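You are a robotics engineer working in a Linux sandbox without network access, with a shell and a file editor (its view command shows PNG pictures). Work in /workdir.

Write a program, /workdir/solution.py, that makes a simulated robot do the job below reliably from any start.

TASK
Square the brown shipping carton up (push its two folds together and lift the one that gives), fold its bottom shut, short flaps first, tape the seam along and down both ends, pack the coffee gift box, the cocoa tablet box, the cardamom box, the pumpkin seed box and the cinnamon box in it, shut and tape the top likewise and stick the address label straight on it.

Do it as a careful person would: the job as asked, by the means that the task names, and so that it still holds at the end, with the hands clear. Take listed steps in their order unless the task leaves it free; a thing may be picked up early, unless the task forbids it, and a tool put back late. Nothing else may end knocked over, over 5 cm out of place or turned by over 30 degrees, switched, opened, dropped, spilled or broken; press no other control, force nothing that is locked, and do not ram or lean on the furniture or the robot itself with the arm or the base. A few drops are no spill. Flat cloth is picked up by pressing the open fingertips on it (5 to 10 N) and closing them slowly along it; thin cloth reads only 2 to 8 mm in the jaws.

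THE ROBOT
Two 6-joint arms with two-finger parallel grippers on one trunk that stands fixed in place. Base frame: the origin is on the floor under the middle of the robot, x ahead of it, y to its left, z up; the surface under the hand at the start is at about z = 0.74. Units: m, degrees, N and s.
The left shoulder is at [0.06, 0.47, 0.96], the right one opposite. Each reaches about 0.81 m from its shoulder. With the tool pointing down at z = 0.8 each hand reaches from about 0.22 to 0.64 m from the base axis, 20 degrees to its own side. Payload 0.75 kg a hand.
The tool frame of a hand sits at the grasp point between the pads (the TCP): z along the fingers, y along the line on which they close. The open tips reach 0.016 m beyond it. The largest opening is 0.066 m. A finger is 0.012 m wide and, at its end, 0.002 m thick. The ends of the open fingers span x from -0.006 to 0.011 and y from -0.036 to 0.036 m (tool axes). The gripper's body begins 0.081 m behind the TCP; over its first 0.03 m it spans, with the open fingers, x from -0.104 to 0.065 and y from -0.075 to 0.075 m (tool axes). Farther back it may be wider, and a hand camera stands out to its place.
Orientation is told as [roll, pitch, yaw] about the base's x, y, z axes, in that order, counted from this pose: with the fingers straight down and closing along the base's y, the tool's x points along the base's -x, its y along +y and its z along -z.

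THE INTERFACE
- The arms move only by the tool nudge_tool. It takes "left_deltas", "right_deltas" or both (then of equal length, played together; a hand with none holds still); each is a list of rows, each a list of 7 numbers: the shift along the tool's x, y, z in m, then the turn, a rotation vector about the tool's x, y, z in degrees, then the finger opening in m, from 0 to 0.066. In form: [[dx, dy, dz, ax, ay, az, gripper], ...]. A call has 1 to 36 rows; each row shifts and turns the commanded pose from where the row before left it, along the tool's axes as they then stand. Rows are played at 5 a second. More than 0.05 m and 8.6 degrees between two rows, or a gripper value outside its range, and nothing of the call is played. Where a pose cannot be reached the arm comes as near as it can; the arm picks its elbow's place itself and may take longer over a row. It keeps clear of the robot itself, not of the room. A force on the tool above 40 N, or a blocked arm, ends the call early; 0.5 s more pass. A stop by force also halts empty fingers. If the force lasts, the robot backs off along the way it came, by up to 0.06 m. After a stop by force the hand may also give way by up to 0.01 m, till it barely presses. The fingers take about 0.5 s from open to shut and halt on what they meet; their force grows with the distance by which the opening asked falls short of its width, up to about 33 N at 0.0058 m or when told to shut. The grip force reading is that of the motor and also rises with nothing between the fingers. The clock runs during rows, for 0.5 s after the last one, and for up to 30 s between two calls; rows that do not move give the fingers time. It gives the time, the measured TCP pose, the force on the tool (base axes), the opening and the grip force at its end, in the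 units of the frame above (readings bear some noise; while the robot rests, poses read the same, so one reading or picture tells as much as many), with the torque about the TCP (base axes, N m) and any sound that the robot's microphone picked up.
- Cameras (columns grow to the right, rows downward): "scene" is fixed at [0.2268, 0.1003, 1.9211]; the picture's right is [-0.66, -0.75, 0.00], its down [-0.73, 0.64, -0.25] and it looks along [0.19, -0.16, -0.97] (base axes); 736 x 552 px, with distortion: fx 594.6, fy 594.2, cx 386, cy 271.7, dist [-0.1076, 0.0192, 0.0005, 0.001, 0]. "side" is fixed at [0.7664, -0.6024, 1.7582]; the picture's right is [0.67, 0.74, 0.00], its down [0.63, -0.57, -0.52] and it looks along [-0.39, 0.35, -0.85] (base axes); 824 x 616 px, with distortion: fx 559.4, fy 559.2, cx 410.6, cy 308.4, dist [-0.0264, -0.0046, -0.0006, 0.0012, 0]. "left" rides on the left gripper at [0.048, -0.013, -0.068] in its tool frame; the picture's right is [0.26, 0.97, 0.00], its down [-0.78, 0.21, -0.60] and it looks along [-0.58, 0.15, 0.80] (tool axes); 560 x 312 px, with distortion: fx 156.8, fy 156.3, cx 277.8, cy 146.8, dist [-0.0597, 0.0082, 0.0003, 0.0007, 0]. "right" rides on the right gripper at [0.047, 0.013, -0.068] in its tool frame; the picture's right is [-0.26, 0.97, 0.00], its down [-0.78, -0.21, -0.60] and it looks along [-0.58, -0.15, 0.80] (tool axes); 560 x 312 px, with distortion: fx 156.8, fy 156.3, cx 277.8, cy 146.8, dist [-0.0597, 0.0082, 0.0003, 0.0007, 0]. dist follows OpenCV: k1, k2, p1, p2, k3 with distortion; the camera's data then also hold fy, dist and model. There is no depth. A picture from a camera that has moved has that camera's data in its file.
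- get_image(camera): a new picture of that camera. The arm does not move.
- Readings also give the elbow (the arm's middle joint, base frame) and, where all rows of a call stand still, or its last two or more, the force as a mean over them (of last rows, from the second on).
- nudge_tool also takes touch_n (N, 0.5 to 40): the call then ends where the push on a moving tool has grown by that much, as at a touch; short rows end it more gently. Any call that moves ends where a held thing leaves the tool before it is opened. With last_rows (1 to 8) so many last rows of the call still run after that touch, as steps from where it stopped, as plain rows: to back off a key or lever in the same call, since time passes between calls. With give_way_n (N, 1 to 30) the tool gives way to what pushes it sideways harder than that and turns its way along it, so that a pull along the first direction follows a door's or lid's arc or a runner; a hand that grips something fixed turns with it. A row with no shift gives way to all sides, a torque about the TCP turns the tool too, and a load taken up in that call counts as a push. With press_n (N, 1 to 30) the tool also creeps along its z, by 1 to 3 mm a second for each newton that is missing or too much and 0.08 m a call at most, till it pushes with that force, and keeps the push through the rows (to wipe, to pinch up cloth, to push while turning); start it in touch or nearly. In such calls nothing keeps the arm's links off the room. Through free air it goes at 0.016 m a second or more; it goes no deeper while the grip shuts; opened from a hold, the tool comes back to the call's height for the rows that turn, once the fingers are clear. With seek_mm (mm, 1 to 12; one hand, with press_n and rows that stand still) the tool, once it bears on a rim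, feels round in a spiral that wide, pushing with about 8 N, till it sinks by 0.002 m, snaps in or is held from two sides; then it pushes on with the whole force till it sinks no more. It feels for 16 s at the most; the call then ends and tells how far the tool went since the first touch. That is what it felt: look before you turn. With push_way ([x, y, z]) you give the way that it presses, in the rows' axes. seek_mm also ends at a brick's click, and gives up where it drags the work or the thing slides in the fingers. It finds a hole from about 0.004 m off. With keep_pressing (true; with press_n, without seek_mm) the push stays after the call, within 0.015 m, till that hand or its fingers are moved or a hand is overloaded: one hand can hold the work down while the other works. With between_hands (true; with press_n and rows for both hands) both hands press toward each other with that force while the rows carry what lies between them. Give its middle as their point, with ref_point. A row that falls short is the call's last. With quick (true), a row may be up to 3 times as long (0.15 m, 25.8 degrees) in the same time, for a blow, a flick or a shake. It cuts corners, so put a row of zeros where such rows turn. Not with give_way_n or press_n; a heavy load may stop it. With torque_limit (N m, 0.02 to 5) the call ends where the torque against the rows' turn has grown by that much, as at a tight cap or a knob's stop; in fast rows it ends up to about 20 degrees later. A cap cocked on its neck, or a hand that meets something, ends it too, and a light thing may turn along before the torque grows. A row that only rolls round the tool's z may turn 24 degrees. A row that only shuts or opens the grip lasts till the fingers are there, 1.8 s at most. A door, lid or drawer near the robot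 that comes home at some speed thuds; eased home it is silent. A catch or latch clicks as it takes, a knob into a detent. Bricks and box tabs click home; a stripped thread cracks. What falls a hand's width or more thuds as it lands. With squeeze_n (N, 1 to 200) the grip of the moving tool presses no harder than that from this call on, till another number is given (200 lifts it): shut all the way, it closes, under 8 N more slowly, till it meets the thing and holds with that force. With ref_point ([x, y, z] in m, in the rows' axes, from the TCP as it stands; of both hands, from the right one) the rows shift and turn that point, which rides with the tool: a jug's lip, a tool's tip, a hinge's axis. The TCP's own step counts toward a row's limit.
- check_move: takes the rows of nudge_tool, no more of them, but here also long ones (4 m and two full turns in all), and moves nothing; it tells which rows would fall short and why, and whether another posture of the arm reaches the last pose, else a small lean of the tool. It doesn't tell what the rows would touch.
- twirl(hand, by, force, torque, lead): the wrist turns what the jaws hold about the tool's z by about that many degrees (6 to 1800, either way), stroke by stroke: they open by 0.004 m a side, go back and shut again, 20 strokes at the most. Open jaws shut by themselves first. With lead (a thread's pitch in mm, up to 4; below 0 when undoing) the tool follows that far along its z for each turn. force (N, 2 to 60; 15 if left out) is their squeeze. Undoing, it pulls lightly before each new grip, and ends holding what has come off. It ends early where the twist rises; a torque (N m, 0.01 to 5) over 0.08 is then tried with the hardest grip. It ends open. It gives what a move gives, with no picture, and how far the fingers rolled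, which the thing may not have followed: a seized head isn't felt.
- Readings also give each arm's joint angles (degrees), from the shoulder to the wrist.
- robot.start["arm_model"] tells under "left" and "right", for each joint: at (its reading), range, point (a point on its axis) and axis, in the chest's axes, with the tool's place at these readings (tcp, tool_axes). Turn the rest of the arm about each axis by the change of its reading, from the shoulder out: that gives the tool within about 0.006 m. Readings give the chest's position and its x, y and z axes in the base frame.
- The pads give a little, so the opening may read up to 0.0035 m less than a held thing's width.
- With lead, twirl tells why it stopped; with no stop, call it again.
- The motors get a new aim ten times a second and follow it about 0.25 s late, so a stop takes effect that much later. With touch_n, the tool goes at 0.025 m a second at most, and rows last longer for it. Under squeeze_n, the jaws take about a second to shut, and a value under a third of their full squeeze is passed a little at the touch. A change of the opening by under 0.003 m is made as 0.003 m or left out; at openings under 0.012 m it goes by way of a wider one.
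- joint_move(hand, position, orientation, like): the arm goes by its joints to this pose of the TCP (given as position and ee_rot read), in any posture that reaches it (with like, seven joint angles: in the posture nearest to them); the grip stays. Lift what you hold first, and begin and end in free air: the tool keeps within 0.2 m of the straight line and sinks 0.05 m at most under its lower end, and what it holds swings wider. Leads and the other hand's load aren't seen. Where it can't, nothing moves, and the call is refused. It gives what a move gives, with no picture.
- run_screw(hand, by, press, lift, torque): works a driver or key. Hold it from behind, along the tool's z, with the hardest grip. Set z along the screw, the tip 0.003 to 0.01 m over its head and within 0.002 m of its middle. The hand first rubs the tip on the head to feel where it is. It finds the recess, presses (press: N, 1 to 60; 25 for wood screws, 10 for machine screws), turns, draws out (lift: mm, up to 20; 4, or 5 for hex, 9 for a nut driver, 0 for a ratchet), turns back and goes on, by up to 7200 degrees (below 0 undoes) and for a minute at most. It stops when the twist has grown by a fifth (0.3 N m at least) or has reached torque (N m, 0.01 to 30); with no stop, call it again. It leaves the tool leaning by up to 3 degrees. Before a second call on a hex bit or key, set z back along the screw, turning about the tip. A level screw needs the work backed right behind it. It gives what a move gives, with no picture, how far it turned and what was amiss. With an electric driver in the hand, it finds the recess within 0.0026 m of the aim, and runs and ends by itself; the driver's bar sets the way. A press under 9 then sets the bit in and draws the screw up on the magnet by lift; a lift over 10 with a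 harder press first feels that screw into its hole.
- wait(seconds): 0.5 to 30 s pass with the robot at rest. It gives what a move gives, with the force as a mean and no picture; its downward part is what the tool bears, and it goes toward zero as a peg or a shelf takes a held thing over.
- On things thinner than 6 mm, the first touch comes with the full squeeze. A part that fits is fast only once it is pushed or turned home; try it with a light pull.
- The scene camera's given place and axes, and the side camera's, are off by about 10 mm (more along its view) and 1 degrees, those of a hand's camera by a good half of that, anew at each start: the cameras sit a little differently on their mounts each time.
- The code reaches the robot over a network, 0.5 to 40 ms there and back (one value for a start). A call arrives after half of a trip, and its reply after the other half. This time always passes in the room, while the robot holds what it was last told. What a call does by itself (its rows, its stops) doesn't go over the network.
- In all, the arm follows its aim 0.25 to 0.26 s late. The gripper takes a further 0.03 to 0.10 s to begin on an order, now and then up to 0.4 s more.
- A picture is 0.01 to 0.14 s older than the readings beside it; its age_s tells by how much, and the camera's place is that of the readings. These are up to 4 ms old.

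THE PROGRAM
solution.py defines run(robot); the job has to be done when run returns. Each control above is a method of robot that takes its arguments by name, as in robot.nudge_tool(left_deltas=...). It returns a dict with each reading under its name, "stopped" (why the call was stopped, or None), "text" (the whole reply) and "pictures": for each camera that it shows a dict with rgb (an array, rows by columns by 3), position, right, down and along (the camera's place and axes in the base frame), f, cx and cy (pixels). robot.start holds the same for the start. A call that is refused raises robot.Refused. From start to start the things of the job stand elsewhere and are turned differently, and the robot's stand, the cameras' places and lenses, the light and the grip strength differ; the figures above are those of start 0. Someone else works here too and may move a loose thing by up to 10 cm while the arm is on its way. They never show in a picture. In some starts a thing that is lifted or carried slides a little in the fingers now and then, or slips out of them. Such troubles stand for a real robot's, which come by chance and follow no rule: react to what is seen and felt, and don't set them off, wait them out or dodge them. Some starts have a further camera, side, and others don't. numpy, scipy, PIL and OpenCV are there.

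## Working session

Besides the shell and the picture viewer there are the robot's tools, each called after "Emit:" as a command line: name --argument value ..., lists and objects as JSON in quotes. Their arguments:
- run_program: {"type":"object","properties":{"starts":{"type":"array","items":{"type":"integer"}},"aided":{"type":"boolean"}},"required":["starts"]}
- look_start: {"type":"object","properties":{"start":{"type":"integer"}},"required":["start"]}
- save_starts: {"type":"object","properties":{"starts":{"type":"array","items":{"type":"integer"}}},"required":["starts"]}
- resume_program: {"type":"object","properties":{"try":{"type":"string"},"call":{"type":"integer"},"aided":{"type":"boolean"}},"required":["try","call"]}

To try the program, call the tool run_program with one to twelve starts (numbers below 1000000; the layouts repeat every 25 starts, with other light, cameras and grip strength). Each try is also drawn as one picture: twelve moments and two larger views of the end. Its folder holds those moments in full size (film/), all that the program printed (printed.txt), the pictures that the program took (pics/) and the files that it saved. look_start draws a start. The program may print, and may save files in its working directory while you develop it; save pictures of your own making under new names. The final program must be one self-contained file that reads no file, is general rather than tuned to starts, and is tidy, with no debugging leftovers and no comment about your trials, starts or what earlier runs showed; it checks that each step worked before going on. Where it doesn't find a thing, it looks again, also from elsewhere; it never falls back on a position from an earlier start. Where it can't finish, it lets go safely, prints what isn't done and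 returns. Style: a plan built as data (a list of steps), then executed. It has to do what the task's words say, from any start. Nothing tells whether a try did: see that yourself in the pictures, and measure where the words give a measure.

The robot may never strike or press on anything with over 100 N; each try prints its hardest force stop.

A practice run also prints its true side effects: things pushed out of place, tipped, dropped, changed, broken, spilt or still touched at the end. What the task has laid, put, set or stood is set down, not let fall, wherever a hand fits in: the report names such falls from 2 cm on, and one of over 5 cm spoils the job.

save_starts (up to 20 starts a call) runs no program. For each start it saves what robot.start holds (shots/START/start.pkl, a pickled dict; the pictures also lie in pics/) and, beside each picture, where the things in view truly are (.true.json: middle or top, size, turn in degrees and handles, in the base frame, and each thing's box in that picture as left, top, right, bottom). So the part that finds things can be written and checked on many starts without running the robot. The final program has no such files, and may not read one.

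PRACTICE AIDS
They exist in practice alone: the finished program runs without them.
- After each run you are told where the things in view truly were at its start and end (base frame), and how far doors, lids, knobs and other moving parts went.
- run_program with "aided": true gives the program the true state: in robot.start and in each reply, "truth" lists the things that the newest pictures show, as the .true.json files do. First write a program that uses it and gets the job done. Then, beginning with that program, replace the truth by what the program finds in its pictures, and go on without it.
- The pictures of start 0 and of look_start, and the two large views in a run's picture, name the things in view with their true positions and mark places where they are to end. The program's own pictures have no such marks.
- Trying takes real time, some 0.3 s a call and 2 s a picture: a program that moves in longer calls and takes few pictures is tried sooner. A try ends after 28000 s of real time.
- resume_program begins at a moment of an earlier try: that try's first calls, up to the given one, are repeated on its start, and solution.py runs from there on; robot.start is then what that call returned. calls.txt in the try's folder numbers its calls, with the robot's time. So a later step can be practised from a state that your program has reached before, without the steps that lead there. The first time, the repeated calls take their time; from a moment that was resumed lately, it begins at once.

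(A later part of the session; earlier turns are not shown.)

```bash
cd /workdir && cat dev/h.py dev/gunlab.py solution.py; cat tools/log.sh; cat tools/dry2.py
```

```text
"""development harness: builds src into one module, logs, records replies, checkpoints the job"""
import sys,glob,pickle,os,copy,types,time,json,traceback
_src=''.join(open(f).read() for f in sorted(glob.glob('/workdir/src/*.py')))
_path='/workdir/tmp/lib_%d.py'%os.getpid() if os.getcwd()=='/workdir' else os.path.abspath('lib.py')
if os.getcwd()!='/workdir': open(_path,'w').write(_src)
else:
    import linecache; linecache.cache[_path]=(len(_src),None,_src.splitlines(True),_path)
lib=types.ModuleType('lib'); sys.modules['lib']=lib; exec(compile(_src,_path,'exec'),lib.__dict__)
from lib import *
sys.path.insert(0,'/workdir/dev')
from truth import carton_truth,gun_truth
np.set_printoptions(precision=4,suppress=True,linewidth=200)
D=types.SimpleNamespace(n=0,truth={},gauge=(np.eye(3),np.zeros(3)),mute=False,job=None,record=True,out=None,step='',dry=False)
def log(*a):
    if D.out: print(*a,file=D.out); return
    with open('log.txt','a') as f: print(*a,file=f)
lib.log=log
def mm(v): return (np.asarray(v)*1000).round(0).astype(int)
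lib.mm=mm
def loadall(f):
    o=[]; f=open(f,'rb')
    try:
        while 1: o.append(pickle.load(f))
    except EOFError: return o
def pack(r):
    r=dict(r); r['pictures']={k:{**p,'rgb':cv2.imencode('.png',p['rgb'])[1]} for k,p in r.get('pictures',{}).items()}; return r
def unpack(r):
    r=dict(r); r['pictures']={k:{**p,'rgb':cv2.imdecode(p['rgb'],1)} for k,p in r.get('pictures',{}).items()}; return r
def take(r):
    if 'truth' in r:
        T={t['name'].replace('brown shipping ',''):t for t in r['truth']}; has=any('flap' in k or 'wall' in k for k in T)
        D.truth={**{k:v for k,v in D.truth.items() if not(has and 'carton' in k)},**{k:v for k,v in T.items() if has or 'carton' not in k}}; D.stale=not has
_call=Rig.call
def call(s,name,**kw):
    D.n+=1; k=len(s.sounds)
    try: r=_call(s,name,**kw)
    except s.robot.Refused as e:
        log('REFUSED',D.n,name,str(e)[:100])
        if D.record: pickle.dump((D.n,name,None),open('replies.pkl','ab'))
        raise
    take(r)
    if 'left_position' in r: D.F=[vec(*r[k+'_contact_force']).round().astype(int) for k in SIDES]
    if D.record: pickle.dump((D.n,name,pack(r)),open('replies.pkl','ab'))
    if r.get('stopped'): log('STOP',D.n,r['stopped'][:90])
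    if [x for x in s.sounds[k:] if not(D.mute and x=='rip')]: log('SND',D.n,*s.sounds[k:])
    if 'out of reach' in r['text']: log('REACH',D.n)
    return r
Rig.call=call
Rig.__getstate__=lambda s:{k:v for k,v in s.__dict__.items() if k!='robot'}
def mark(name,step=None):
    if D.record: pickle.dump((D.n,name,step,pickle.dumps((D.job,D.gauge,D.truth))),open('marks.pkl','ab'))
    log('MARK',D.n,name)
lib.mark=mark
def restore(robot,run,call):
    n,name,step,blob=[m for m in loadall('/workdir/runs/%s/marks.pkl'%run) if m[0]==call][-1]
    D.job,D.gauge,D.truth=pickle.loads(blob); D.n=n; D.job.rig.robot=robot
    if type(robot).__name__=='Mock': robot.dry(D.job)
    return step
def setgauge():
    C=carton_truth(D.truth); c=D.job.carton
    if C: R=rot_z(c.yaw-yaw_of(C['R'][:,0])); D.gauge=R,c.centre-R@flat(C['t'])
def mine(p): return D.gauge[0]@vec(*p)+D.gauge[1]
def ct():
    C=carton_truth(D.truth)
    if C: C.update(R=D.gauge[0]@C['R'],t=mine(C['t']),c=mine(C['c']))
    return C
def angles(tag=''):
    C=ct()
    if D.dry: return
    if not C: return log(tag,D.n,'no truth')
    R=C['R']; up=abs(R[2,0])>.7
    log(tag,D.n,'STALE'*getattr(D,'stale',0),'th=%.0f'%C['th'],'c' if up else 'o',mm(C['c' if up else 't']),'yaw=%.1f'%yaw_of(R[:,1 if up else 0]),'tilt=%.0f'%np.degrees(np.arccos(abs(R[2,0 if up else 2]))),*['%s=%.0f'%(k,v) for k,v in sorted(C['fl'].items(),key=lambda kv:kv[0][::-1]) if abs(v)>3],'lag',*[mm(a.lag) for a in D.job.rig.arms.values()])
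lib.angles=angles
def forces(tag=''): log(tag,D.n,*[x for a,F in zip(D.job.rig.arms.values(),D.F) for x in('|',mm(a.tips),'lag',mm(a.lag),'F',F)])
lib.forces=forces
def snap(cam,tag=''):
    r=D.job.rig.call('get_image',camera=cam); cv2.imwrite('im%03d_%s_%s.png'%(D.n,tag,cam),r['pictures'][cam]['rgb'][:,:,::-1])
lib.snap=snap
def drive(robot,plan,source=None,upto=None):
    """run plan (name, step, args) from its start or from the mark source=(run, call)"""
    D.dry=type(robot).__name__=='Mock'; first=0
    if source: first=restore(robot,*source) or 0
    else: D.job=Job(robot); take(robot.start); D.record and pickle.dump((0,'start',pack(robot.start)),open('replies.pkl','ab'))
    if source and isinstance(first,str): names=[p[0] for p in plan]; first=names.index(first) if first in names else 0
    for i,(what,step,*args) in list(enumerate(plan))[first:]:
        mark(what,what); t0=time.process_time()
        try: step(D.job,*args)
        except Trouble as e: log('TROUBLE',D.n,what,e); angles('at'); mark('trouble'); return False
        except Exception: log('CRASH',D.n,traceback.format_exc()[-700:]); mark('crash'); return False
        if step is survey: setgauge(); calib(D.job)
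        angles('done %.0fs'%(time.process_time()-t0))
        if what==upto: break
    mark('end',plan[i+1][0] if i+1<len(plan) else None); return True
class Replay:
    """gives back the recorded replies of a run"""
    class Refused(Exception): pass
    def __init__(s,run,call=0):
        s.R={n:(name,r) for n,name,r in loadall('/workdir/runs/%s/replies.pkl'%run)}; s.start=unpack(s.R[0][1]) if 0 in s.R else None; s.n=call; D.record=False; D.out=sys.stdout; D.n=call
    def __getattr__(s,name):
        def f(**kw):
            s.n+=1
            while s.R[s.n][0]!=name: s.n+=1
            if s.R[s.n][1] is None: raise s.Refused()
            return unpack(s.R[s.n][1])
        return f
def montage(ims,cols,name='m',scale=1):
    h=max(i.shape[0] for i in ims); w=max(i.shape[1] for i in ims); ims=list(ims)+[np.zeros((1,1,3),np.uint8)]*(-len(ims)%cols)
    P=[cv2.copyMakeBorder(np.uint8(i),0,h-i.shape[0],0,w-i.shape[1],0) for i in ims]
    M=np.vstack([np.hstack(P[i:i+cols]) for i in range(0,len(P),cols)])
    cv2.imwrite('/workdir/tmp/%s.png'%name,cv2.resize(M,None,fx=scale,fy=scale,interpolation=cv2.INTER_AREA)[:,:,::-1])
def draw(V,S,k=1):
    im=cv2.resize(np.uint8(V.rgb),None,fx=k,fy=k,interpolation=cv2.INTER_CUBIC); V.place()
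    for sh in S:
        e=Sighting(V,sh,3)
        if not len(e.found): continue
        ok=np.zeros(len(e.found),bool); ok[e.found]=np.abs(e.misses())<1.2
        for p,o in zip(V.project(e.points()),ok): cv2.circle(im,tuple(((p+.5)*k).astype(int)),int(k>1),(0,255,0) if o else (255,0,255),-1)
    return im
lib.draw=draw
def calib(job):
    o=[]
    for n,sh in job.loose.items():
        t=D.truth.get(n) or D.truth.get('red '+n)
        if t:
            p=mine(t['handles'][0] if 'gun' in n else t['centre']); o.append('%s %s %.1f'%(n[:4],mm(sh.value[:2]-p[:2]),wrap(sh.yaw-t['yaw']-(0 if 'gun' in n else 90)-yaw_of(D.gauge[0][:,0]),180)))
    log('  gauge',mm(mine((.45,0,0))-vec(.45,0,0))[:2],'%.2f'%yaw_of(D.gauge[0][:,0]),'edge %.3f'%job.near_edge,*o)
    for a in job.rig.arms.values(): log('  ',a.side,a.offsets.value.round(1),mm(a.seat.value[:3]),a.seat.value[3:5].round(1),mm(a.mount.value[:3]))
def report(job,shape,views,sightings):
    C=ct(); v=shape.value; e=''
    if C:
        up=abs(C['R'][2,0])>.7; e='err %s yaw %.1f th %.1f'%(mm(v[:2]-C['c' if up else 't'][:2]),wrap(v[2]-yaw_of(C['R'][:,1 if up else 0]),180),v[3]-C['th'])
    log('  seen',D.n,mm(v[:2]),v[2:].round(0).astype(int),e,'match',*['%.2f'%match([s]) for s in sightings])
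    if D.record: cv2.imwrite('fit%03d.jpg'%D.n,np.vstack([cv2.resize(draw(views[0],[shape]),(560,420))]+[draw(V,[shape]) for V in views[1:]])[:,:,::-1])
lib.report=report
exec(open('/workdir/dev/clash.py').read())
def views_at(run,call,count=3):
    """job and the last pictures up to that call, offline"""
    run=os.path.basename(glob.glob('/workdir/runs/%s*'%run)[0]); D.record=False; D.out=sys.stdout
    n0=max(m[0] for m in loadall('/workdir/runs/%s/marks.pkl'%run) if m[0]<call); restore(None,run,n0); job=D.job
    RR=[x for x in loadall('/workdir/runs/%s/replies.pkl'%run) if n0<x[0]<=call and x[2]]; want=[n for n,k,r in RR if k=='get_image'][-count:]; V=[]
    for n,k,r in RR:
        take(r)
        if 'left_position' in r:
            for a in job.rig.arms.values(): a.read(r)
        if n in want: (cam,p),=unpack(r)['pictures'].items(); V.append(job.eyes.view(cam,p))
    return job,V
def trueshape():
    C=ct(); up=C['R'][2,0]; e='b' if up<0 else 't'; yaw=yaw_of(C['R'][:,1]*(1 if up<0 else -1)); o='fbrl' if up<0 else 'fblr'
    return Site(flat(C['c']),yaw,ON_FLAPS if up<0 else ON_BOTTOM,C['th'] if up<0 else 180-C['th']),[C['fl'].get(w+e,0) for w in o]
exec(open('/workdir/dev/lab.py').read())
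ROL=vec(.185,-.028,0)
GRIP=DOWN@rot_z(180)
def gpose(rol,ty,al,tw=0):
    G=rot_z(ty+180)@rot_x(90)@rot_z(-al); return Pose(rol-G@ROL,G@rot_y(tw)@GRIP,0)
def trueroller(g):
    t=gun_truth(g.truth)
    if not t: return None,None
    d=t['d']; z=-g.right.R[:,2]; z=unit(z-d*(d@z)); y=np.cross(z,d); G=np.c_[d,y,z]@rot_z(-10.2)
    return t['h']+G@vec(.23,-.028,0),G
def stand(g):
    C=carton_truth(g.truth); return flat(C['c']),yaw_of(C['R'][:,1])
def seamhold(c,psi,z,al,gap=.066,side=0,back=38,out=0):
    t=heading(psi); n=heading(psi-90)
    return tips_at(c+al*t+side*n+z*Z,aim(-Z-tan(back)*t-tan(out)*n,y=n),gap)
class Tape:
    def __init__(s,g,c=None,psi=None):
        s.g=g; s.c,s.psi=stand(g); s.t=heading(s.psi); s.n=heading(s.psi-90); s.M=np.array([s.t,s.n,Z]); s.off=g.mem.get('off',np.zeros(3)); g.mem['mute']=1
    def go(s,a,z,al,tag='',n=0,step=.004,rest=0,yaw=0):
        g=s.g; k=len(g.sounds); g.move(right=gpose(s.c+a*s.t+z*Z+n*s.n+s.off,s.psi+yaw,al,g.mem.get('tw',0)),step=step,turn=3,rest=rest)
        r,G=trueroller(g)
        if r is not None and not g.dry:
            x=-G[:,0]; log(tag,g.n,'nom',mm((a,z)),round(al),'true',mm(s.M@(r-s.c)),'al %.0f'%np.degrees(np.arctan2(x[2],x@s.t)),'ax',np.degrees(s.M@G[:,2])[[0,2]].round().astype(int),'lag',mm(s.M@g.right.lag),*g.sounds[k:])
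    def cal(s,a,z,al):
        g=s.g; s.go(a,z,al,rest=1,step=.01); g.settle('right'); r,_=trueroller(g)
        if not g.dry: s.off=s.off+s.c+a*s.t+z*Z-r; g.mem['off']=s.off; log('off',mm(s.M@s.off))

def pickgun(g,h=vec(.387,-.453,.769),yaw=5):
    a=g.right; p=h+.045*heading(yaw); y=min(yaw,yaw_of(p-a.shoulder)-11); M=rot_z(y); R=M@GRIP
    g.move(right=Pose(flat(p)+.86*Z,R,.055),by_joints=True); g.anchor('right'); g.move(right=Pose(flat(p)+.80*Z)); g.settle('right')
    g.move(right=Pose(flat(p)+.767*Z),step=.008); g.settle('right'); g.grip(right=0); rep(g,'shut')
    for P in rollup(a,a.goal.p,y): g.move(right=P,step=.012,turn=4,rest=0); rep(g,'roll')
    g.move(right=shifted(a.goal,.07*Z)); rep(g,'up')
    g.settle('right'); log('trim',a.trim.round(1))
    hang=lambda q1,q2,q3:a.pose_at(vec(q1,q2,q3,0,90-q2-q3,0))
    g.move(right=[gpose(vec(.48,-.40,1.0),165,75),hang(20,0,65)],step=.02,turn=5); rep(g,'high')
    g.move(right=hang(20,0,118),step=.015,turn=5); rep(g,'low'); g.settle('right'); log('trim',a.trim.round(1))
def rep(g,tag):
    t=gun_truth(g.truth); a=g.right
    if t and not g.dry:
        d=(a.R@GRIP.T).T@t['d']; log(tag,g.n,'tilt',t['tilt'],'in %.1f be %.1f'%(np.degrees(np.arcsin(d[1]))-10.2,np.degrees(np.arctan2(d[2],d[0]))),'gap',a.gap,'lag',mm(a.lag),a.q.round(0))
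    else: log('DRY',tag,a.q.round(0))

def rollup(a,p0,y):
    C=vec(.193,-.036,-.029); c=p0+rot_z(y)@C; out=[]; pit=0
    for ro,least in((0,12),(6,24),(16,34),(30,42),(45,48),(60,52),(75,56),(90,60)):
        for pit in np.arange(max(pit,least),90,1.):
            G=rot_z(y)@rot_y(pit)@rot_x(ro); P=Pose(c-G@C-(.19*(1-cos(pit))+(p0[0]-.40)*min(1,ro/30))*heading(y),G@GRIP,0)
            q=a.joints_for(P,vec(0,0,0,45,90,-170))
            if -173<q[5]<0: break
        out.append(P)
    return out

def yielded(al,Fa,Fz):
    """roller displacement (t,z) and pitch change under the contact force"""
    u=vec(-sin(al+8.6),cos(al+8.6)); F=vec(Fa,Fz); s=(u@F)/280
    return F/500+s*u,-np.degrees(s/.187)
def press(T,a,z,al,Fa,Fz,tag='',**k):
    d,da=yielded(al,Fa,Fz); log('  want',mm((a,z)),al,end='') if 0 else None
    # command: TCP shifted by the arm's give, gun pitched by its own give
    T.go(a-d[0],z-d[1],al-da,'w%d,%d,%d'%(a*1000,z*1000,al)+tag,**k)
exec(open('/workdir/dev/h.py').read())
def t(job):
    rig = job.rig
    origin, axes = job.carton.centre, rot_z(job.carton.yaw)
    def hand(way, y, z, lean, x):
        return tips_at(origin + axes @ vec(x - 0.015, way * y, TABLE + z), axes @ aim(vec(0, -way * sin(lean), -cos(lean)), x=way * Y), 0.04)
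    def at_folds(out, left_z, right_z, lean=15):
        return hand(1, LENGTH / 2 + out, left_z, lean, 0), hand(-1, LENGTH / 2 + WIDTH + out, right_z, 15, 0)
    rig.swing(*at_folds(-0.01, 0.12, 0.12, 5)); rig.move(*at_folds(-0.005, 0.03, 0.035, 5)); rig.settle()
    for a in ((0.017, 0.015, 0.018, 10),(.017,.004,.004,10),(.017,0,0,10),(.017,-.003,-.003,10),(.012,0,0,10),(.007,0,0,10),(.003,0,0,10),(-.001,0,0,10),(-.005,0,0,10),(-.005,0,.015,10),(-.006,0,.03,10),(-.008,0,.05,10)):
        rig.move(*at_folds(*a),step=.004,rest=2); forces(str(a[:3])+' th%.0f'%ct()['th'])
def run(robot):
    drive(robot,[('open',t)],('065_start4',31))
#!/bin/bash
for d in ${@:-$(ls -d /workdir/runs/*/ | sort -V | tail -1)}; do [ -d "$d" ] || d=$(ls -d /workdir/runs/$d*); for e in $d; do echo "== $(basename $e)"; cat $e/log.txt | grep -E "${G:-.}" | grep -vE "${V:-^MARK}" | sed 's/np.float64//g; s/  */ /g; s/\[ /[/g; s/ tilt=0//; s/(the readings.*//' | cut -c1-${W:-170}; done; done
"""kinematic dry run of the PLAN over layouts: python tools/dry2.py FROMSTEP(report) starts..."""
import warnings; warnings.simplefilter('ignore')
exec(open('/workdir/dev/shots.py').read())
class Mock:
    class Refused(Exception): pass
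    def __init__(s,start): s.start=start
    def out(s,**k):
        r=dict(s.start,stopped=None,text='',pictures={})
        for side,a in s.job.rig.arms.items():
            pts,R,_=a.ideal(a.goal_q); r[side+'_position']=list(a.shoulder+pts[2]); r[side+'_ee_rot']=list(Rotation.from_matrix(R@DOWN).as_euler('xyz',degrees=True))
            r[side+'_joint angles']=list(np.insert(a.goal_q,2,0)); r[side+'_finger_gap']=a.goal_gap
        return r
    nudge_tool=joint_move=wait=out
D.record=False; D.dry=True; D.out=open(os.devnull,'w'); lib.require=lambda c,m:None
def dryinspect(s,e,*a,**k):
    class Done(Exception): pass
    def look(*a): raise Done
    s.eyes.look=look
    try: _insp(s,e,*a,**k)
    except Done: pass
    s.carton=e; return e.value
_insp=Job.inspect; Job.inspect=dryinspect
if os.path.exists('/workdir/dev/drypatch.py'): exec(open('/workdir/dev/drypatch.py').read())
ROWS=[]; _play=Rig.play
def play(s,rows):
    n=len(next(iter(rows.values()))); ln=([0]+[f.lineno for f in traceback.extract_stack() if f.filename==_path and f.name not in('move','swing','follow','play','grip','back_off','come_down_to')])[-1]
    for i in range(n): ROWS.append((ln,{k:rows[k][i] if k in rows else (a.goal_q,a.goal_gap) for k,a in s.arms.items()},set(rows),getattr(D.job,'gun_pose',None)))
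    return _play(s,rows)
Rig.play=play
_eased=Arm.eased; EAS=[]
def eased(s,P):
    Q=_eased(s,P); ln=([0]+[f.lineno for f in traceback.extract_stack() if f.filename==_path and f.name not in('move','swing','follow','plan','grip','back_off','come_down_to')])[-1]
    EAS.append((s.side[0],ln,norm(rotvec(P.R.T@Q.R)))); return Q
Arm.eased=eased
LINES=_src.splitlines()
def obst(job):
    O=dict(FIX)
    for n,B in zip(job.loose,job.obstacles(job.loose)):
        for i,b in enumerate(B):
            h=np.linalg.norm(b[1:],axis=1); O[n[:5]+str(i)]=(b[0],(b[1:]/h[:,None]).T,h)
    return O
def check(job,name,O,W,s):
    arms=job.rig.arms
    def note(key,v,txt):
        if (name,key) not in W or v<W[name,key][0]: W[name,key]=(v,s,txt)
    for k,ln,a in EAS: note('%s%d ease'%(k,ln),-a,ln)
    for (ln,a,mv,_),(l2,b,_,_) in zip(ROWS,ROWS[1:]):
        for k in mv: note(k[0]+' speed',-np.abs(a[k][0]-b[k][0]).max(),l2); note('%s%d q5'%(k[0],ln),abs(a[k][0][4]) if 'swing' not in LINES[ln-1] and 'joints' not in LINES[ln-1] else 99,ln)
    for ln,row,moving,gun in ROWS[::2]:
        B={}
        for k,a in arms.items():
            q,gap=row[k]; P=a.pose_at(q,gap); B[k]=body(a,P,gun is not None and k=='right')
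            if k not in moving: continue
            note(k[0]+' reach',-a.reach(P)*1000,ln); m=np.minimum(q-JOINT_MIN,JOINT_MAX-q); note(k[0]+' limit',m.min(),'%d q%d'%(ln,m.argmin()+1))
            for part,x in B[k].items():
                for m,b in O.items():
                    if (m=='table' and part in('tip','finger','gun')) or np.linalg.norm(b[0]-P.p)>.45 and m not in FIX: continue
                    if part in('tip','finger','gun') and (m[:4] in name or m[:4]=='tape' and 'gun' in name): continue
                    note(k[0]+' obst',boxdist(x,b).min()*1000,'%d %s-%s'%(ln,part,m))
        L,R=(np.vstack(list(B[k].values())) for k in SIDES)
        if L[:,1].min()-R[:,1].max()<.06: note('hands',cKDTree(L).query(R,distance_upper_bound=.06)[0].min()*1000,ln)
LIM={'speed':-14,'q5':12,'ease':-10,'reach':-580,'limit':5,'obst':10,'hands':12}
if __name__=='__main__':
    names=sys.argv[1].split(','); W={}
    for s in map(int,sys.argv[2:] or range(25)):
        M=Mock(shot(s)[0]); D.job=M.job=job=Job(M); furnish(job,layout(s)); job.rig.swing(PARKED,PARKED)
        for name,step,*args in PLAN[1:]:
            del ROWS[:],EAS[:]; O=obst(job)
            try: step(job,*args)
            except Trouble as e: print(s,name,e,[f.lineno for f in traceback.extract_tb(e.__traceback__)][1:3]); break
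            if name in names or names==['all']: check(job,name,O,W,s)
            if name==names[-1]: break
    for (name,key),(v,s,txt) in W.items():
        if v<LIM[key.split()[-1]]: print('%-8s %-8s %5.0f start %2d %s | %s'%(name,key,v,s,txt,LINES[int(str(txt).split()[0])-1].strip()[:70]))
```

```bash
cd /workdir && tools/log.sh 065 | head -30; tools/log.sh 066; cat dev/truth.py dev/clash.py dev/shots.py
```

```text
== 065_start4
 gauge [3 2] 0.42 edge 0.218 tape [5 0] 1.1 addr [-1 -1] 0.2 coff [-1 0] -0.3 card [0 -1] -0.5 pump [-1 2] -1.1 cinn [0 3] 0.3 coco [0 1] -0.5
 left [1.1 -0.4 0.2 -4.8 0.3 2.3] [1 -4 -3] [0.4 0.4] [0 1 0]
 right [0.3 -0.1 0. -0.1 -1.7 0.6] [-1 1 0] [-0. 0.5] [-11 -9 10]
done 10s 31 STALE th=2 o [369 118 742] yaw=24.1 lag [-1 -1 5] [0 1 1]
STOP 37 stopped in row 18 (left hand): the force on the tool passed its limit at 57 N (the reading
push 37 th=2 o [368 121 743] yaw=24.2 lag [0 0 0] [0 -1 0]
STOP 38 stopped in row 22 (left hand): the force on the tool passed its limit at 40 N (the reading
lift 38 th=11 o [379 106 749] yaw=25.3 tilt=3 lag [-1 0 0] [-1 0 0]
top 39 th=93 o [458 1 778] yaw=23.9 tilt=17 lag [6 7 8] [22 -32 9]
back 40 th=28 o [421 76 742] yaw=23.5 lag [2 -2 4] [1 4 12]
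 seen 47 [421 76] [23 28] err [0 0] yaw -0.2 th 0.3 match 0.74 0.71 0.78
done 1s 47 th=28 o [421 75 742] yaw=23.5 lag [-3 -1 5] [-3 -1 7]
pinch 0.0025 51 th=22 o [446 100 796] yaw=23.2 tilt=25 bb=-7 lag [-2 -1 6] [-3 -1 -1]
hang 52 th=44 c [405 -5 891] yaw=98.2 tilt=11 bb=-6 lag [-2 -1 6] [3 -4 2]
up 53 th=30 c [411 -3 876] yaw=100.3 lag [-2 -1 6] [3 0 23]
down 54 th=31 c [411 -3 876] yaw=100.3 lag [-2 -1 6] [4 -1 10]
 seen 59 [411 -3] [100 32 0 -3 0 -1] err [-1 0] yaw -0.2 th 1.0 match 0.67 0.78 0.61
done 1s 59 th=31 c [411 -3 876] yaw=100.4 lag [-2 -1 6] [1 -4 1]
stage 65 th=89 c [410 -15 889] yaw=91.9 tilt=2 lag [0 1 4] [1 -2 -6]
stage 66 th=135 c [406 -18 888] yaw=89.3 tilt=3 lag [-4 -3 2] [2 -3 -6]
stage 67 th=91 c [410 -17 887] yaw=91.3 tilt=1 lag [2 1 -3] [-1 -2 -3]
 seen 74 [410 -15] [91 90 0 -5 0 1] err [-3 3] yaw -0.2 th -0.2 match 0.85 0.60 0.54
done 1s 74 th=90 c [413 -17 876] yaw=91.4 lag [1 1 1] [1 0 -2]
in 79 th=89 c [412 -16 876] yaw=91.8 lb=80 rb=82 lag [3 0 4] [4 -2 4]
out 81 th=89 c [411 -16 876] yaw=91.9 lb=39 rb=41 lag [3 0 -2] [2 -1 -4]
deep 86 th=88 c [410 -15 876] yaw=91.9 lb=172 rb=172 lag [-4 -9 -1] [-5 10 -3]
 seen 92 [410 -15] [92 88 -1 -4 92 94] err [0 0] yaw -0.2 th 0.3 match 0.85 0.75 0.70
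done 1s 92 th=88 c [410 -15 876] yaw=91.9 lb=92 rb=92 lag [1 0 1] [1 1 -3]
 seen 105 [420 -30] [157 88 1 -4 89 92] err [-1 0] yaw -0.1 th -0.2 match 0.67 0.77 0.61
== 066_start4
(0.017, 0.015, 0.018) th2 35 | [298 238 754] lag [-1 1 -1] F [6 -6 -5] | [481 -169 758] lag [0 0 0] F [1 0 4]
(0.017, 0.004, 0.004) th2 36 | [299 238 743] lag [-1 1 -1] F [0 0 5] | [480 -169 743] lag [-1 -1 -1] F [-1 -1 4]
(0.017, 0, 0) th2 37 | [298 238 738] lag [-2 2 -2] F [0 0 4] | [481 -168 743] lag [-1 1 3] F [-7 -2 10]
(0.017, -0.003, -0.003) th2 38 | [298 238 738] lag [-1 2 1] F [-4 3 14] | [481 -167 742] lag [0 2 5] F [-8 -4 9]
(0.012, 0, 0) th2 39 | [302 232 741] lag [0 0 1] F [-4 4 0] | [479 -163 742] lag [0 1 2] F [-2 -3 -2]
(0.007, 0, 0) th2 40 | [302 227 739] lag [-2 0 -1] F [-5 4 3] | [477 -157 743] lag [0 2 3] F [-10 -7 0]
(0.003, 0, 0) th2 41 | [305 224 740] lag [0 0 0] F [-6 5 2] | [477 -154 744] lag [1 1 4] F [-10 -6 4]
(-0.001, 0, 0) th2 42 | [306 223 739] lag [-1 3 -1] F [-7 10 6] | [476 -155 741] lag [2 -3 1] F [-10 -9 4]
(-0.005, 0, 0) th2 43 | [306 222 739] lag [-2 6 -1] F [-10 18 14] | [477 -156 741] lag [5 -7 1] F [-10 -12 4]
(-0.005, 0, 0.015) th2 44 | [307 221 739] lag [-2 5 -1] F [-8 14 11] | [474 -158 744] lag [2 -9 -11] F [7 -4 -6]
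(-0.006, 0, 0.03) th2 45 | [307 221 739] lag [-2 5 -1] F [-8 13 9] | [474 -158 759] lag [2 -10 -11] F [2 -6 -7]
(-0.008, 0, 0.05) th2 46 | [307 220 739] lag [-3 6 -1] F [-10 14 10] | [474 -157 778] lag [3 -11 -12] F [1 -7 -7]
done 0s 46 th=2 o [370 114 753] yaw=23.8 tilt=5 lag [-3 6 -1] [3 -11 -12]
"""development only: the carton's full pose from the aided truth"""
import numpy as np
from scipy.spatial.transform import Rotation as Rot
from scipy.optimize import least_squares
def carton_truth(T):
    T={k.replace('brown shipping ',''):v for k,v in T.items()}
    th=None
    for n in('right wall','left wall','back wall'):
        if 'carton '+n in T: th=T['carton '+n]['now']; th=180-th if n=='back wall' else th; break
    def model(th):
        t=np.radians(th); d=np.array([0,-np.cos(t),np.sin(t)]); nr=np.array([0,-np.sin(t),-np.cos(t)]); z0=.0015; h=.0018
        A=np.array([0,-.12,z0]); B=np.array([0,.12,z0]); C=A+.17*d; D=B+.17*d; X=np.array([1.,0,0]); Y=np.array([0,1.,0])
        W={'front':(np.zeros(3),.051,Y),'back':((C+D)/2+[0,0,h],.051,-Y),'right':(A+.085*d+h*nr,.047,-d),'left':(B+.085*d-h*nr,.047,d)}
        P=[];Q=[]
        def add(a,b): P.append(a);Q.append(b)
        def addv(a,b): VP.append(a);VQ.append(b)
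        VP=[];VQ=[]
        if 'carton' in T: add(np.zeros(3),T['carton']['centre'])
        if 'carton inside' in T: add(np.array([-.045,0,.0865]),T['carton inside']['top'])
        for n,(c,x,ax) in W.items():
            t=T.get('carton %s wall'%n)
            if t: add(c,t['centre']); add({'right':A,'back':C,'left':D}[n],t['pivot']); addv(-X,t['axis'])
            for e,s in(('bottom',-1),('top',1)):
                t=T.get('carton %s %s flap'%(n,e))
                if t: add(c+s*x*X,t['pivot']); addv(-s*ax,t['axis'])
        return map(np.array,(P,Q,VP,VQ))
    def fit(th):
        P,Q,VP,VQ=model(th)
        if len(P)<2 or len(VP)<1: return None
        R=Rot.align_vectors(np.r_[Q-Q.mean(0),VQ*.1],np.r_[P-P.mean(0),VP*.1])[0].as_matrix(); t=Q.mean(0)-R@P.mean(0)
        return np.abs(P@R.T+t-Q).mean()+.1*np.abs(VP@R.T-VQ).mean(),R,t,th
    F=[f for f in map(fit,[th] if th is not None else np.arange(2,178,1.)) if f]
    if not F: return None
    e,R,t,th=min(F,key=lambda f:f[0])
    fl={''.join(w[0] for w in n.split()[1:3]):v['now'] for n,v in T.items() if n.endswith('flap')}
    c=t+R@np.array([0,-.085*np.cos(np.radians(th)),.0015+.085*np.sin(np.radians(th))])
    return dict(R=R,t=t,c=c,th=th,fl=fl,err=e)
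def describe(T):
    C=carton_truth(T); s=''
    if C:
        R=C['R']; s='th=%.1f c=%s top=%s long=%s '%(C['th'],C['c'].round(3),R[:,0].round(2),R[:,1].round(2))+' '.join('%s=%.0f'%(k,v) for k,v in sorted(C['fl'].items(),key=lambda kv:kv[0][::-1]) if abs(v)>.5 or C['th']>20)
    return s
def gun_truth(T):
    t=T.get('red tape gun')
    if not t: return None
    c=np.array(t['centre']); h=np.array(t['handles'][0]); return dict(c=c,h=h,d=(c-h)/np.linalg.norm(c-h),tilt=t['tilt'],yaw=t['yaw'],z=t['foot_top_z'])
"""clearance checks (new library)"""
def boxpts(x0,x1,y0,y1,z0,z1,h=.012):
    a=[np.linspace(u,v,max(2,int((v-u)/h)+2)) for u,v in((x0,x1),(y0,y1),(z0,z1))]
    G=np.stack(np.meshgrid(*a,indexing='ij'),-1); m=np.ones(G.shape[:3],bool); m[1:-1,1:-1,1:-1]=0; return G[m]
def hand_parts(s,g):
    F=[]
    for z in np.arange(.016,-.082,-.008):
        w=min(.029,.006+(.016-z)*.33); o=min(.027,.002+(.016-z)*.4)
        F+=[(x,k*(g/2+y),z) for x in(-w,0,w) for y in(0,o) for k in(-1,1)]
    F=np.array(F)
    return dict(tip=F[F[:,2]>-.012],finger=F[F[:,2]<=-.012],rail=boxpts(-.025,.025,-.075,.075,-.107,-.081),motor=boxpts(-.045,.03,-.027,.027,-.225,-.1),
      d405=boxpts(-.113,-.04,-.023,.023,-.145,-.098),cam=boxpts(.03,.065,min(0,.03*s),max(0,.03*s),-.1,-.075))
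def gunpts():
    a=np.radians(np.arange(0,360,15)); ring=lambda c,r:np.array([(c[0]+r*np.cos(t),c[1]+r*np.sin(t),z) for t in a for z in(-.028,0,.028)])
    P=np.vstack([boxpts(-.0625,.0625,-.015,.015,-.012,.012),ring((.124,.024),.054),ring((.23,-.028),.02),boxpts(.06,.24,-.04,0,-.028,.028)])
    return (P-vec(.045,0,0))@(DOWN@rot_z(180))
def body(arm,P,gun=False):
    D={n:P.p+X_@P.R.T for n,X_ in hand_parts(arm.sign,.066 if P.gap is None else P.gap).items()}
    q=arm.joints_for(P)
    if q is not None:
        e,w,_=arm.links(q)[0]; u=unit(w-e); a=unit(np.cross(u,vec(.3,.5,.8))); b=np.cross(u,a)
        D['fore']=np.array([p+.035*(a*cos(t)+b*sin(t)) for p in np.linspace(e,w,16) for t in range(0,360,45)])
    if gun: D['gun']=P.p+gunpts()@P.R.T
    return D
def gap2(L,R,gun=False):
    A=body(Arm('left'),L); B=body(Arm('right'),R,gun); best=(9,'','')
    for n,x in A.items():
        T=cKDTree(x)
        for m,y in B.items(): best=min(best,(T.query(y)[0].min(),n,m))
    return '%.0f %s-%s'%(best[0]*1000,*best[1:])
def boxdist(X_,b):
    d=np.abs((X_-b[0])@b[1])-b[2]; return np.linalg.norm(np.maximum(d,0),axis=1)+np.minimum(d.max(1),0)
FIX={'table':(vec(.65,0,.70),np.eye(3),vec(.43,1,.04)),'plate':(vec(-.1,0,.80),np.eye(3),vec(.27,.7,.03))}
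def panels(R,t,th,fl={}):
    d=vec(0,-cos(th),sin(th)); A=vec(0,-.12,.0015); B=vec(0,.12,.0015); P={}
    for n,c,e,h,hh in(('f',vec(0,0,.0015),Y,.12,.051),('b',vec(0,0,.0015)+.17*d,-Y,.12,.051),('r',A+.085*d,-d,.085,.047),('l',B+.085*d,d,.085,.047)):
        nin=np.cross(X,e); P[n]=(t+R@c,R@np.c_[X,e,nin],vec(hh,h,.002))
        for m,s in(('b',-1),('t',1)):
            a=fl.get(n+m,0); u=s*X*cos(a)+nin*sin(a)
            P[n+m]=(t+R@(c+s*hh*X+.0425*u),R@np.c_[u,e,np.cross(u,e)],vec(.0425,h-.002,.002))
    return P
def clear(side,P,B={},lim=.012,skip=('tip',),gun=False):
    arm=Arm(side); q=arm.joints_for(P); out=[]
    if q is None: return ['UNREACH']
    if not within_limits(q,3): out.append('LIMIT%s'%q.round(0))
    for n,x in body(arm,P,gun).items():
        if n in skip: continue
        for m,b in {**B,**FIX}.items():
            d=boxdist(x,b).min()
            if d<lim: out.append('%s-%s:%.0f'%(n,m,d*1000))
    return out
exec(open('/workdir/dev/h.py').read())
def shot(s):
    r=pickle.load(open('/workdir/shots/%d/start.pkl'%s,'rb')); T={}
    for f in glob.glob('/workdir/shots/%d/pics/*.true.json'%s):
        for t in json.load(open(f))['things']: T[t['name'].replace('brown shipping ','')]=t
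    return r,T
def layout(s):
    T={}
    for k in range(s%25,80,25): T.update(shot(k)[1])
    return T
def furnish(job,T):
    C=carton_truth(T); put(job.carton,(*C['t'][:2],yaw_of(C['R'][:,0])))
    for n,sh in job.loose.items():
        t=T.get(n) or T.get('red '+n)
        if not t: put(sh,(.39,job.carton.value[1]-.415,3) if 'gun' in n else (.9,.9,0)); continue
        p=t['handles'][0] if 'gun' in n else t['centre']
        put(sh,(p[0],p[1],t['yaw']+(0 if 'gun' in n else 270)))
    job.near_edge=.28
class Still:
    def __init__(s,r): s.start=r
```

```bash
cd /workdir && for r in 051 055 057; do echo "#### $r"; cat runs/${r}_start0/solution.py; done; tools/log.sh 055 057 | cut -c1-150; cat dev/lab.py | head -60
```

```text
#### 051
exec(open('/workdir/dev/gunlab.py').read())
def run(robot):
    g=Lab(robot,'042_start0',135); g.anchor('right'); g.move(right=Pose(vec(.36,-.3,1.05),DOWN),by_joints=True); g.snap('side','a'); T=Tape(g)
    pickgun(g); g.mark('gun')
    g.move(right=gpose(T.c-.18*T.t+.93*Z,T.psi,85),step=.015); rep(g,'near'); g.settle('right'); log('trim',g.right.trim.round(1)); g.mark('near'); g.snap('side','near')
#### 055
exec(open('/workdir/dev/gunlab.py').read())
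def run(robot):
    g=Lab(robot,'051_start0',163); T=Tape(g); c,psi,t,n=T.c,T.psi,T.t,T.n; g.mem['tw']=6
    g.left.goal=Pose(g.left.p-.025*Z,g.left.R,.05); g.left.goal_q=g.left.joints_for(g.left.goal); g.left.trim=np.zeros(6)
    g.move(left=seamhold(c,psi,.90,.0,.05,back=48),step=.004,turn=2); log('left',mm(T.M@(g.left.tips-c))); g.angles()
    T.cal(-.17,.885,85); T.cal(-.16,.885,85); g.mark('cal')
    E=.142; S=.949
    for x in((-E,.885,84,-5,0),(-E,.925,82,-5,-2),(-.136,.943,80,-4.5,3),(-.122,S,78,-3,6),(-.09,S,76,-3,6)): press(T,*x); g.angles('   ') if 0 else None
    g.angles(); g.mark('top'); g.snap('side','top')
    g.move(left=seamhold(c,psi,.965,.02,.05,0,back=48),step=.008); g.anchor('left')
    H=lambda z:tips_at(c+.066*n+.02*t+z*Z,aim(-Z-.75*n-.7*t,y=n),0)
    g.move(left=[seamhold(c,psi,.965,.02,0,.066,back=45,out=30),H(.965)]); g.move(left=H(.908),step=.008); g.mark('side'); log('DRY',g.left.reach(g.left.goal),mm(g.left.lag))
    for x in((-.04,S,66,-3,6),(.02,S,52,-3,5),(.08,S,38,-3,5),(.115,S,30,-3,5)): press(T,*x)
    g.angles(); g.mark('end')
    for x in((.132,S-.002,28,-2,4),(.146,.935,28,0,3),(E,.92,28,3,3),(E,.90,28,5,3),(E,.88,28,5,3)): press(T,*x)
    g.angles(); g.mark('down'); g.snap('side','down')
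    for al in (36,44,52,60): press(T,E,.88,al,5,3,'cut')
    T.go(.17,.88,60); T.go(.17,.97,60,step=.01); g.snap('side','off')
    g.move(left=H(1.0)); g.snap('scene','off')
#### 057
exec(open('/workdir/dev/gunlab.py').read())
def run(robot):
    g=Lab(robot,'055_start0',187); T=Tape(g); c,psi,t,n=T.c,T.psi,T.t,T.n
    E=.142
    for a,z,al,F in ((E,.897,30,5),(E,.897,40,5),(E,.897,50,5),(E,.897,60,5),(E,.897,70,5),(E,.897,80,5),(E,.897,90,5),(E+.01,.897,98,3),(E+.025,.89,90,0),(E+.03,.875,75,0),(E+.02,.86,55,0),(E+.015,.84,45,0),(E+.02,.82,45,0)):
        press(T,a,z,al,F,0,'cut')
        if 'snap' in g.sounds: break
    g.mark('cut'); g.snap('side','cut')
    T.go(.19,z,60); T.go(.19,.99,60,step=.01); g.snap('side','off')
== 055_start0
left [-7 -6 936]
 th=90.3 c=[0.431 -0.081 0.876] top=[0. 0. -1.] long=[-0.77 0.64 -0. ] bb=89 fb=90 lb=93 rb=94
 165 nom [-170 885] 85 true [-170 5 887] al 87 ax [1 -1] lag [0 0 5]
off [-1 -1 6]
 168 nom [-160 885] 85 true [-160 0 881] al 87 ax [1 1] lag [-2 1 -7]
off [-2 -2 3]
w-142,885,84 170 nom [-114 886] 89.46569876879173 true [-132 0 886] al 88 ax [2 -1] lag [-7 -2 2] rip
w-142,925,82 171 nom [-114 929] 87.49394896511376 true [-133 -2 926] al 86 ax [2 0] lag [-6 -4 -2]
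w-136,943,80 172 nom [-111 937] 85.00293400870298 true [-124 0 939] al 84 ax [1 -1] lag [-3 -4 3] rip
w-122,949,78 173 nom [-104 936] 81.66640215184233 true [-120 2 941] al 81 ax [1 -2] lag [-6 -2 5]
w-90,949,76 174 nom [-71 936] 79.88610678892287 true [-73 0 946] al 81 ax [1 -1] lag [-1 -4 12] rip
 th=90.2 c=[0.408 -0.059 0.876] top=[-0. -0. -1.] long=[-0.77 0.64 0. ] bb=90 fb=90 lb=93 rb=94
DRY 0.5091483299248263 [4 -4 29]
w-40,949,66 180 nom [-19 933] 70.90846565444933 true [-21 1 948] al 72 ax [1 -2] lag [-2 -5 16] rip rip
w20,949,52 181 nom [42 930] 57.54591652861863 true [35 5 948] al 58 ax [1 -4] lag [-4 -4 19] rip rip rip
w80,949,38 182 nom [101 925] 44.14448164762116 true [90 5 948] al 43 ax [1 -4] lag [-6 -2 21] rip rip
w115,949,30 183 nom [134 923] 36.32402839592548 true [122 2 948] al 34 ax [1 -3] lag [-4 -3 19] rip rip
 th=90.2 c=[0.407 -0.059 0.876] top=[0. 0. -1.] long=[-0.77 0.64 -0. ] bb=90 fb=90 lb=93 rb=94
w132,947,28 184 nom [145 926] 32.81884167577709 true [134 4 948] al 30 ax [0 -3] lag [-4 -2 16]
w146,935,28 185 nom [151 922] 30.63548814254008 true [152 0 927] al 33 ax [0 -2] lag [-3 -2 11]
w142,920,28 186 nom [137 912] 28.678201913954613 true [150 0 909] al 34 ax [-1 -2] lag [5 -4 11]
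w142,900,28 187 nom [131 896] 27.373344428230972 true [152 -2 890] al 35 ax [-1 -1] lag [7 -6 14] rip
w142,880,28 188 nom [131 876] 27.373344428230972 true [152 0 869] al 35 ax [-1 -2] lag [8 -5 13]
 th=90.2 c=[0.408 -0.059 0.876] top=[-0. -0. -1.] long=[-0.77 0.64 0. ] bb=90 fb=90 lb=93 rb=94
w142,880,36cut 190 nom [129 877] 34.49572630771149 true [150 -2 863] al 42 ax [-1 -1] lag [6 -5 3]
w142,880,44cut 191 nom [126 879] 41.647387163526446 true [151 -2 867] al 49 ax [0 -1] lag [7 -4 4]
w142,880,52cut 192 nom [123 879] 48.84483895214592 true [156 -3 874] al 57 ax [-1 -1] lag [12 -6 8]
w142,880,60cut 193 nom [120 879] 56.10370236161937 true [158 -4 881] al 65 ax [-1 -1] lag [13 -7 13]
 194 nom [170 880] 60 true [188 -4 879] al 68 ax [1 0] lag [-4 -3 7]
 195 nom [170 970] 60 true [192 -5 959] al 68 ax [1 1] lag [-1 -2 -3]
== 057_start0
w142,897,30cut 188 nom [125 906] 27 true [138 1 888] al 33 ax [-1 -1] lag [2 -2 -1]
w142,897,40cut 189 nom [122 906] 36 true [138 -2 890] al 43 ax [0 0] lag [2 -2 -1]
w142,897,50cut 190 nom [119 905] 45 true [138 -4 892] al 52 ax [1 0] lag [2 -2 0] snap
 192 nom [190 897] 60 true [200 -4 897] al 65 ax [1 0] lag [-4 -2 6]
 193 nom [190 990] 60 true [205 -3 980] al 66 ax [1 0] lag [-1 -2 -4]
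"""development harness round the real library"""
import sys,glob,pickle,os,copy
for f in sorted(glob.glob('/workdir/src/[a-y]_*.py')): exec(compile(open(f).read(),f,'exec'))
sys.path.insert(0,'/workdir/dev')
from truth import carton_truth,describe,gun_truth
np.set_printoptions(precision=4,suppress=True,linewidth=200)
def log(*a):
    with open('log.txt','a') as f: print(*a,file=f)
def mm(v): return (np.asarray(v)*1000).round(0).astype(int)
def loadall(f):
    o=[]; f=open(f,'rb')
    try:
        while 1: o.append(pickle.load(f))
    except EOFError: return o
class Lab(Rig):
    def __init__(s,robot,run=None,call=0):
        s.n=call; s.pic=0; s.truth={}; s.mem={}; s.dry=type(robot).__name__=='Mock'; s.lastr=None
        D=loadall('/workdir/runs/%s/data.pkl'%run) if run else None
        if run and s.dry: robot.dry(run,call,D)
        Rig.__init__(s,robot); s.take(robot.start)
        if run:
            st,r=[d for d in D if d[1].get('n',0)<=call][-1]
            if 'arms' in st:
                for k,a in s.arms.items(): a.__dict__.update(st['arms'][k]); a.read(robot.start)
                s.mem=st['mem']
            else:
                for k,a in s.arms.items(): a.sent=Pose(*st[k][:2]); a.goal=Pose(a.p,a.R,st[k][2]); a.old=st[k]
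    def take(s,r):
        if 'truth' in r: s.truth={t['name'].replace('brown shipping ',''):t for t in r['truth']}
    def save(s):
        if s.lastr is None: return
        st={'arms':{k:{a:(tuple(b) if isinstance(b,Pose) else b) for a,b in v.__dict__.items()} for k,v in s.arms.items()},'mem':s.mem}
        with open('data.pkl','ab') as f: pickle.dump((st,{'n':s.n,**{k:v for k,v in s.lastr.items() if k!='pictures'}}),f)
    def call(s,name,**kw):
        s.n+=1; k=len(s.sounds)
        r=Rig.call(s,name,**kw); s.take(r)
        if 'left_position' in r: s.lastr=r
        if r.get('stopped'): log('STOP',s.n,r['stopped'][:90])
        if s.sounds[k:] and not s.mem.get('mute'): log('SND',s.n,*s.sounds[k:])
        if 'out of reach' in r['text']: log('REACH',s.n)
        return r
    def play(s,rows):
        r=Rig.play(s,rows); s.save(); return r
    def anchor(s,*a): Rig.anchor(s,*a); s.save()
    def mark(s,name): s.save(); log('MARK',name,s.n)
    def angles(s,tag=''): log(tag,describe(s.truth))
    def snap(s,cam,tag):
        r=s.call('get_image',camera=cam); P=r['pictures'][cam]; s.pic+=1; nm='im%02d_%s_%s'%(s.pic,tag,cam)
        cv2.imwrite(nm+'.png',P['rgb'][:,:,::-1]); pickle.dump((P,s.truth,{k:v for k,v in {**(s.lastr or s.robot.start),**r}.items() if k not in('pictures','truth')}),open(nm+'.pkl','wb')); return P
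_init=Lab.__init__
def _fix(s,*a,**k):
    _init(s,*a,**k)
    for v in s.arms.values(): v.goal=Pose(*v.goal); v.sent=Pose(*v.sent)
Lab.__init__=_fix
exec(open('/workdir/dev/clash.py').read())
```

```bash
cd /workdir && ls runs/055_start0 runs/057_start0 start0/pics; python - <<'E'
import cv2,numpy as np
a=cv2.imread('runs/055_start0/im01_top_side.png'); b=cv2.imread('runs/057_start0/im02_off_side.png')
cv2.imwrite('tmp/m.png',np.hstack([cv2.resize(x[130:450,200:620],None,fx=1.7,fy=1.7,interpolation=cv2.INTER_CUBIC) for x in(a,b)]))
E
```

```text
runs/055_start0:
calls.txt
data.pkl
film
film.png
im01_top_side.pkl
im01_top_side.png
im02_down_side.pkl
im02_down_side.png
im03_off_side.pkl
im03_off_side.png
im04_off_scene.pkl
im04_off_scene.png
log.txt
pics
printed.txt
solution.py

runs/057_start0:
calls.txt
data.pkl
film
film.png
im01_cut_side.pkl
im01_cut_side.png
im02_off_side.pkl
im02_off_side.png
log.txt
pics
printed.txt
solution.py

start0/pics:
000_left.json
000_left.png
000_right.json
000_right.png
000_scene.json
000_scene.png
000_side.json
000_side.png
```

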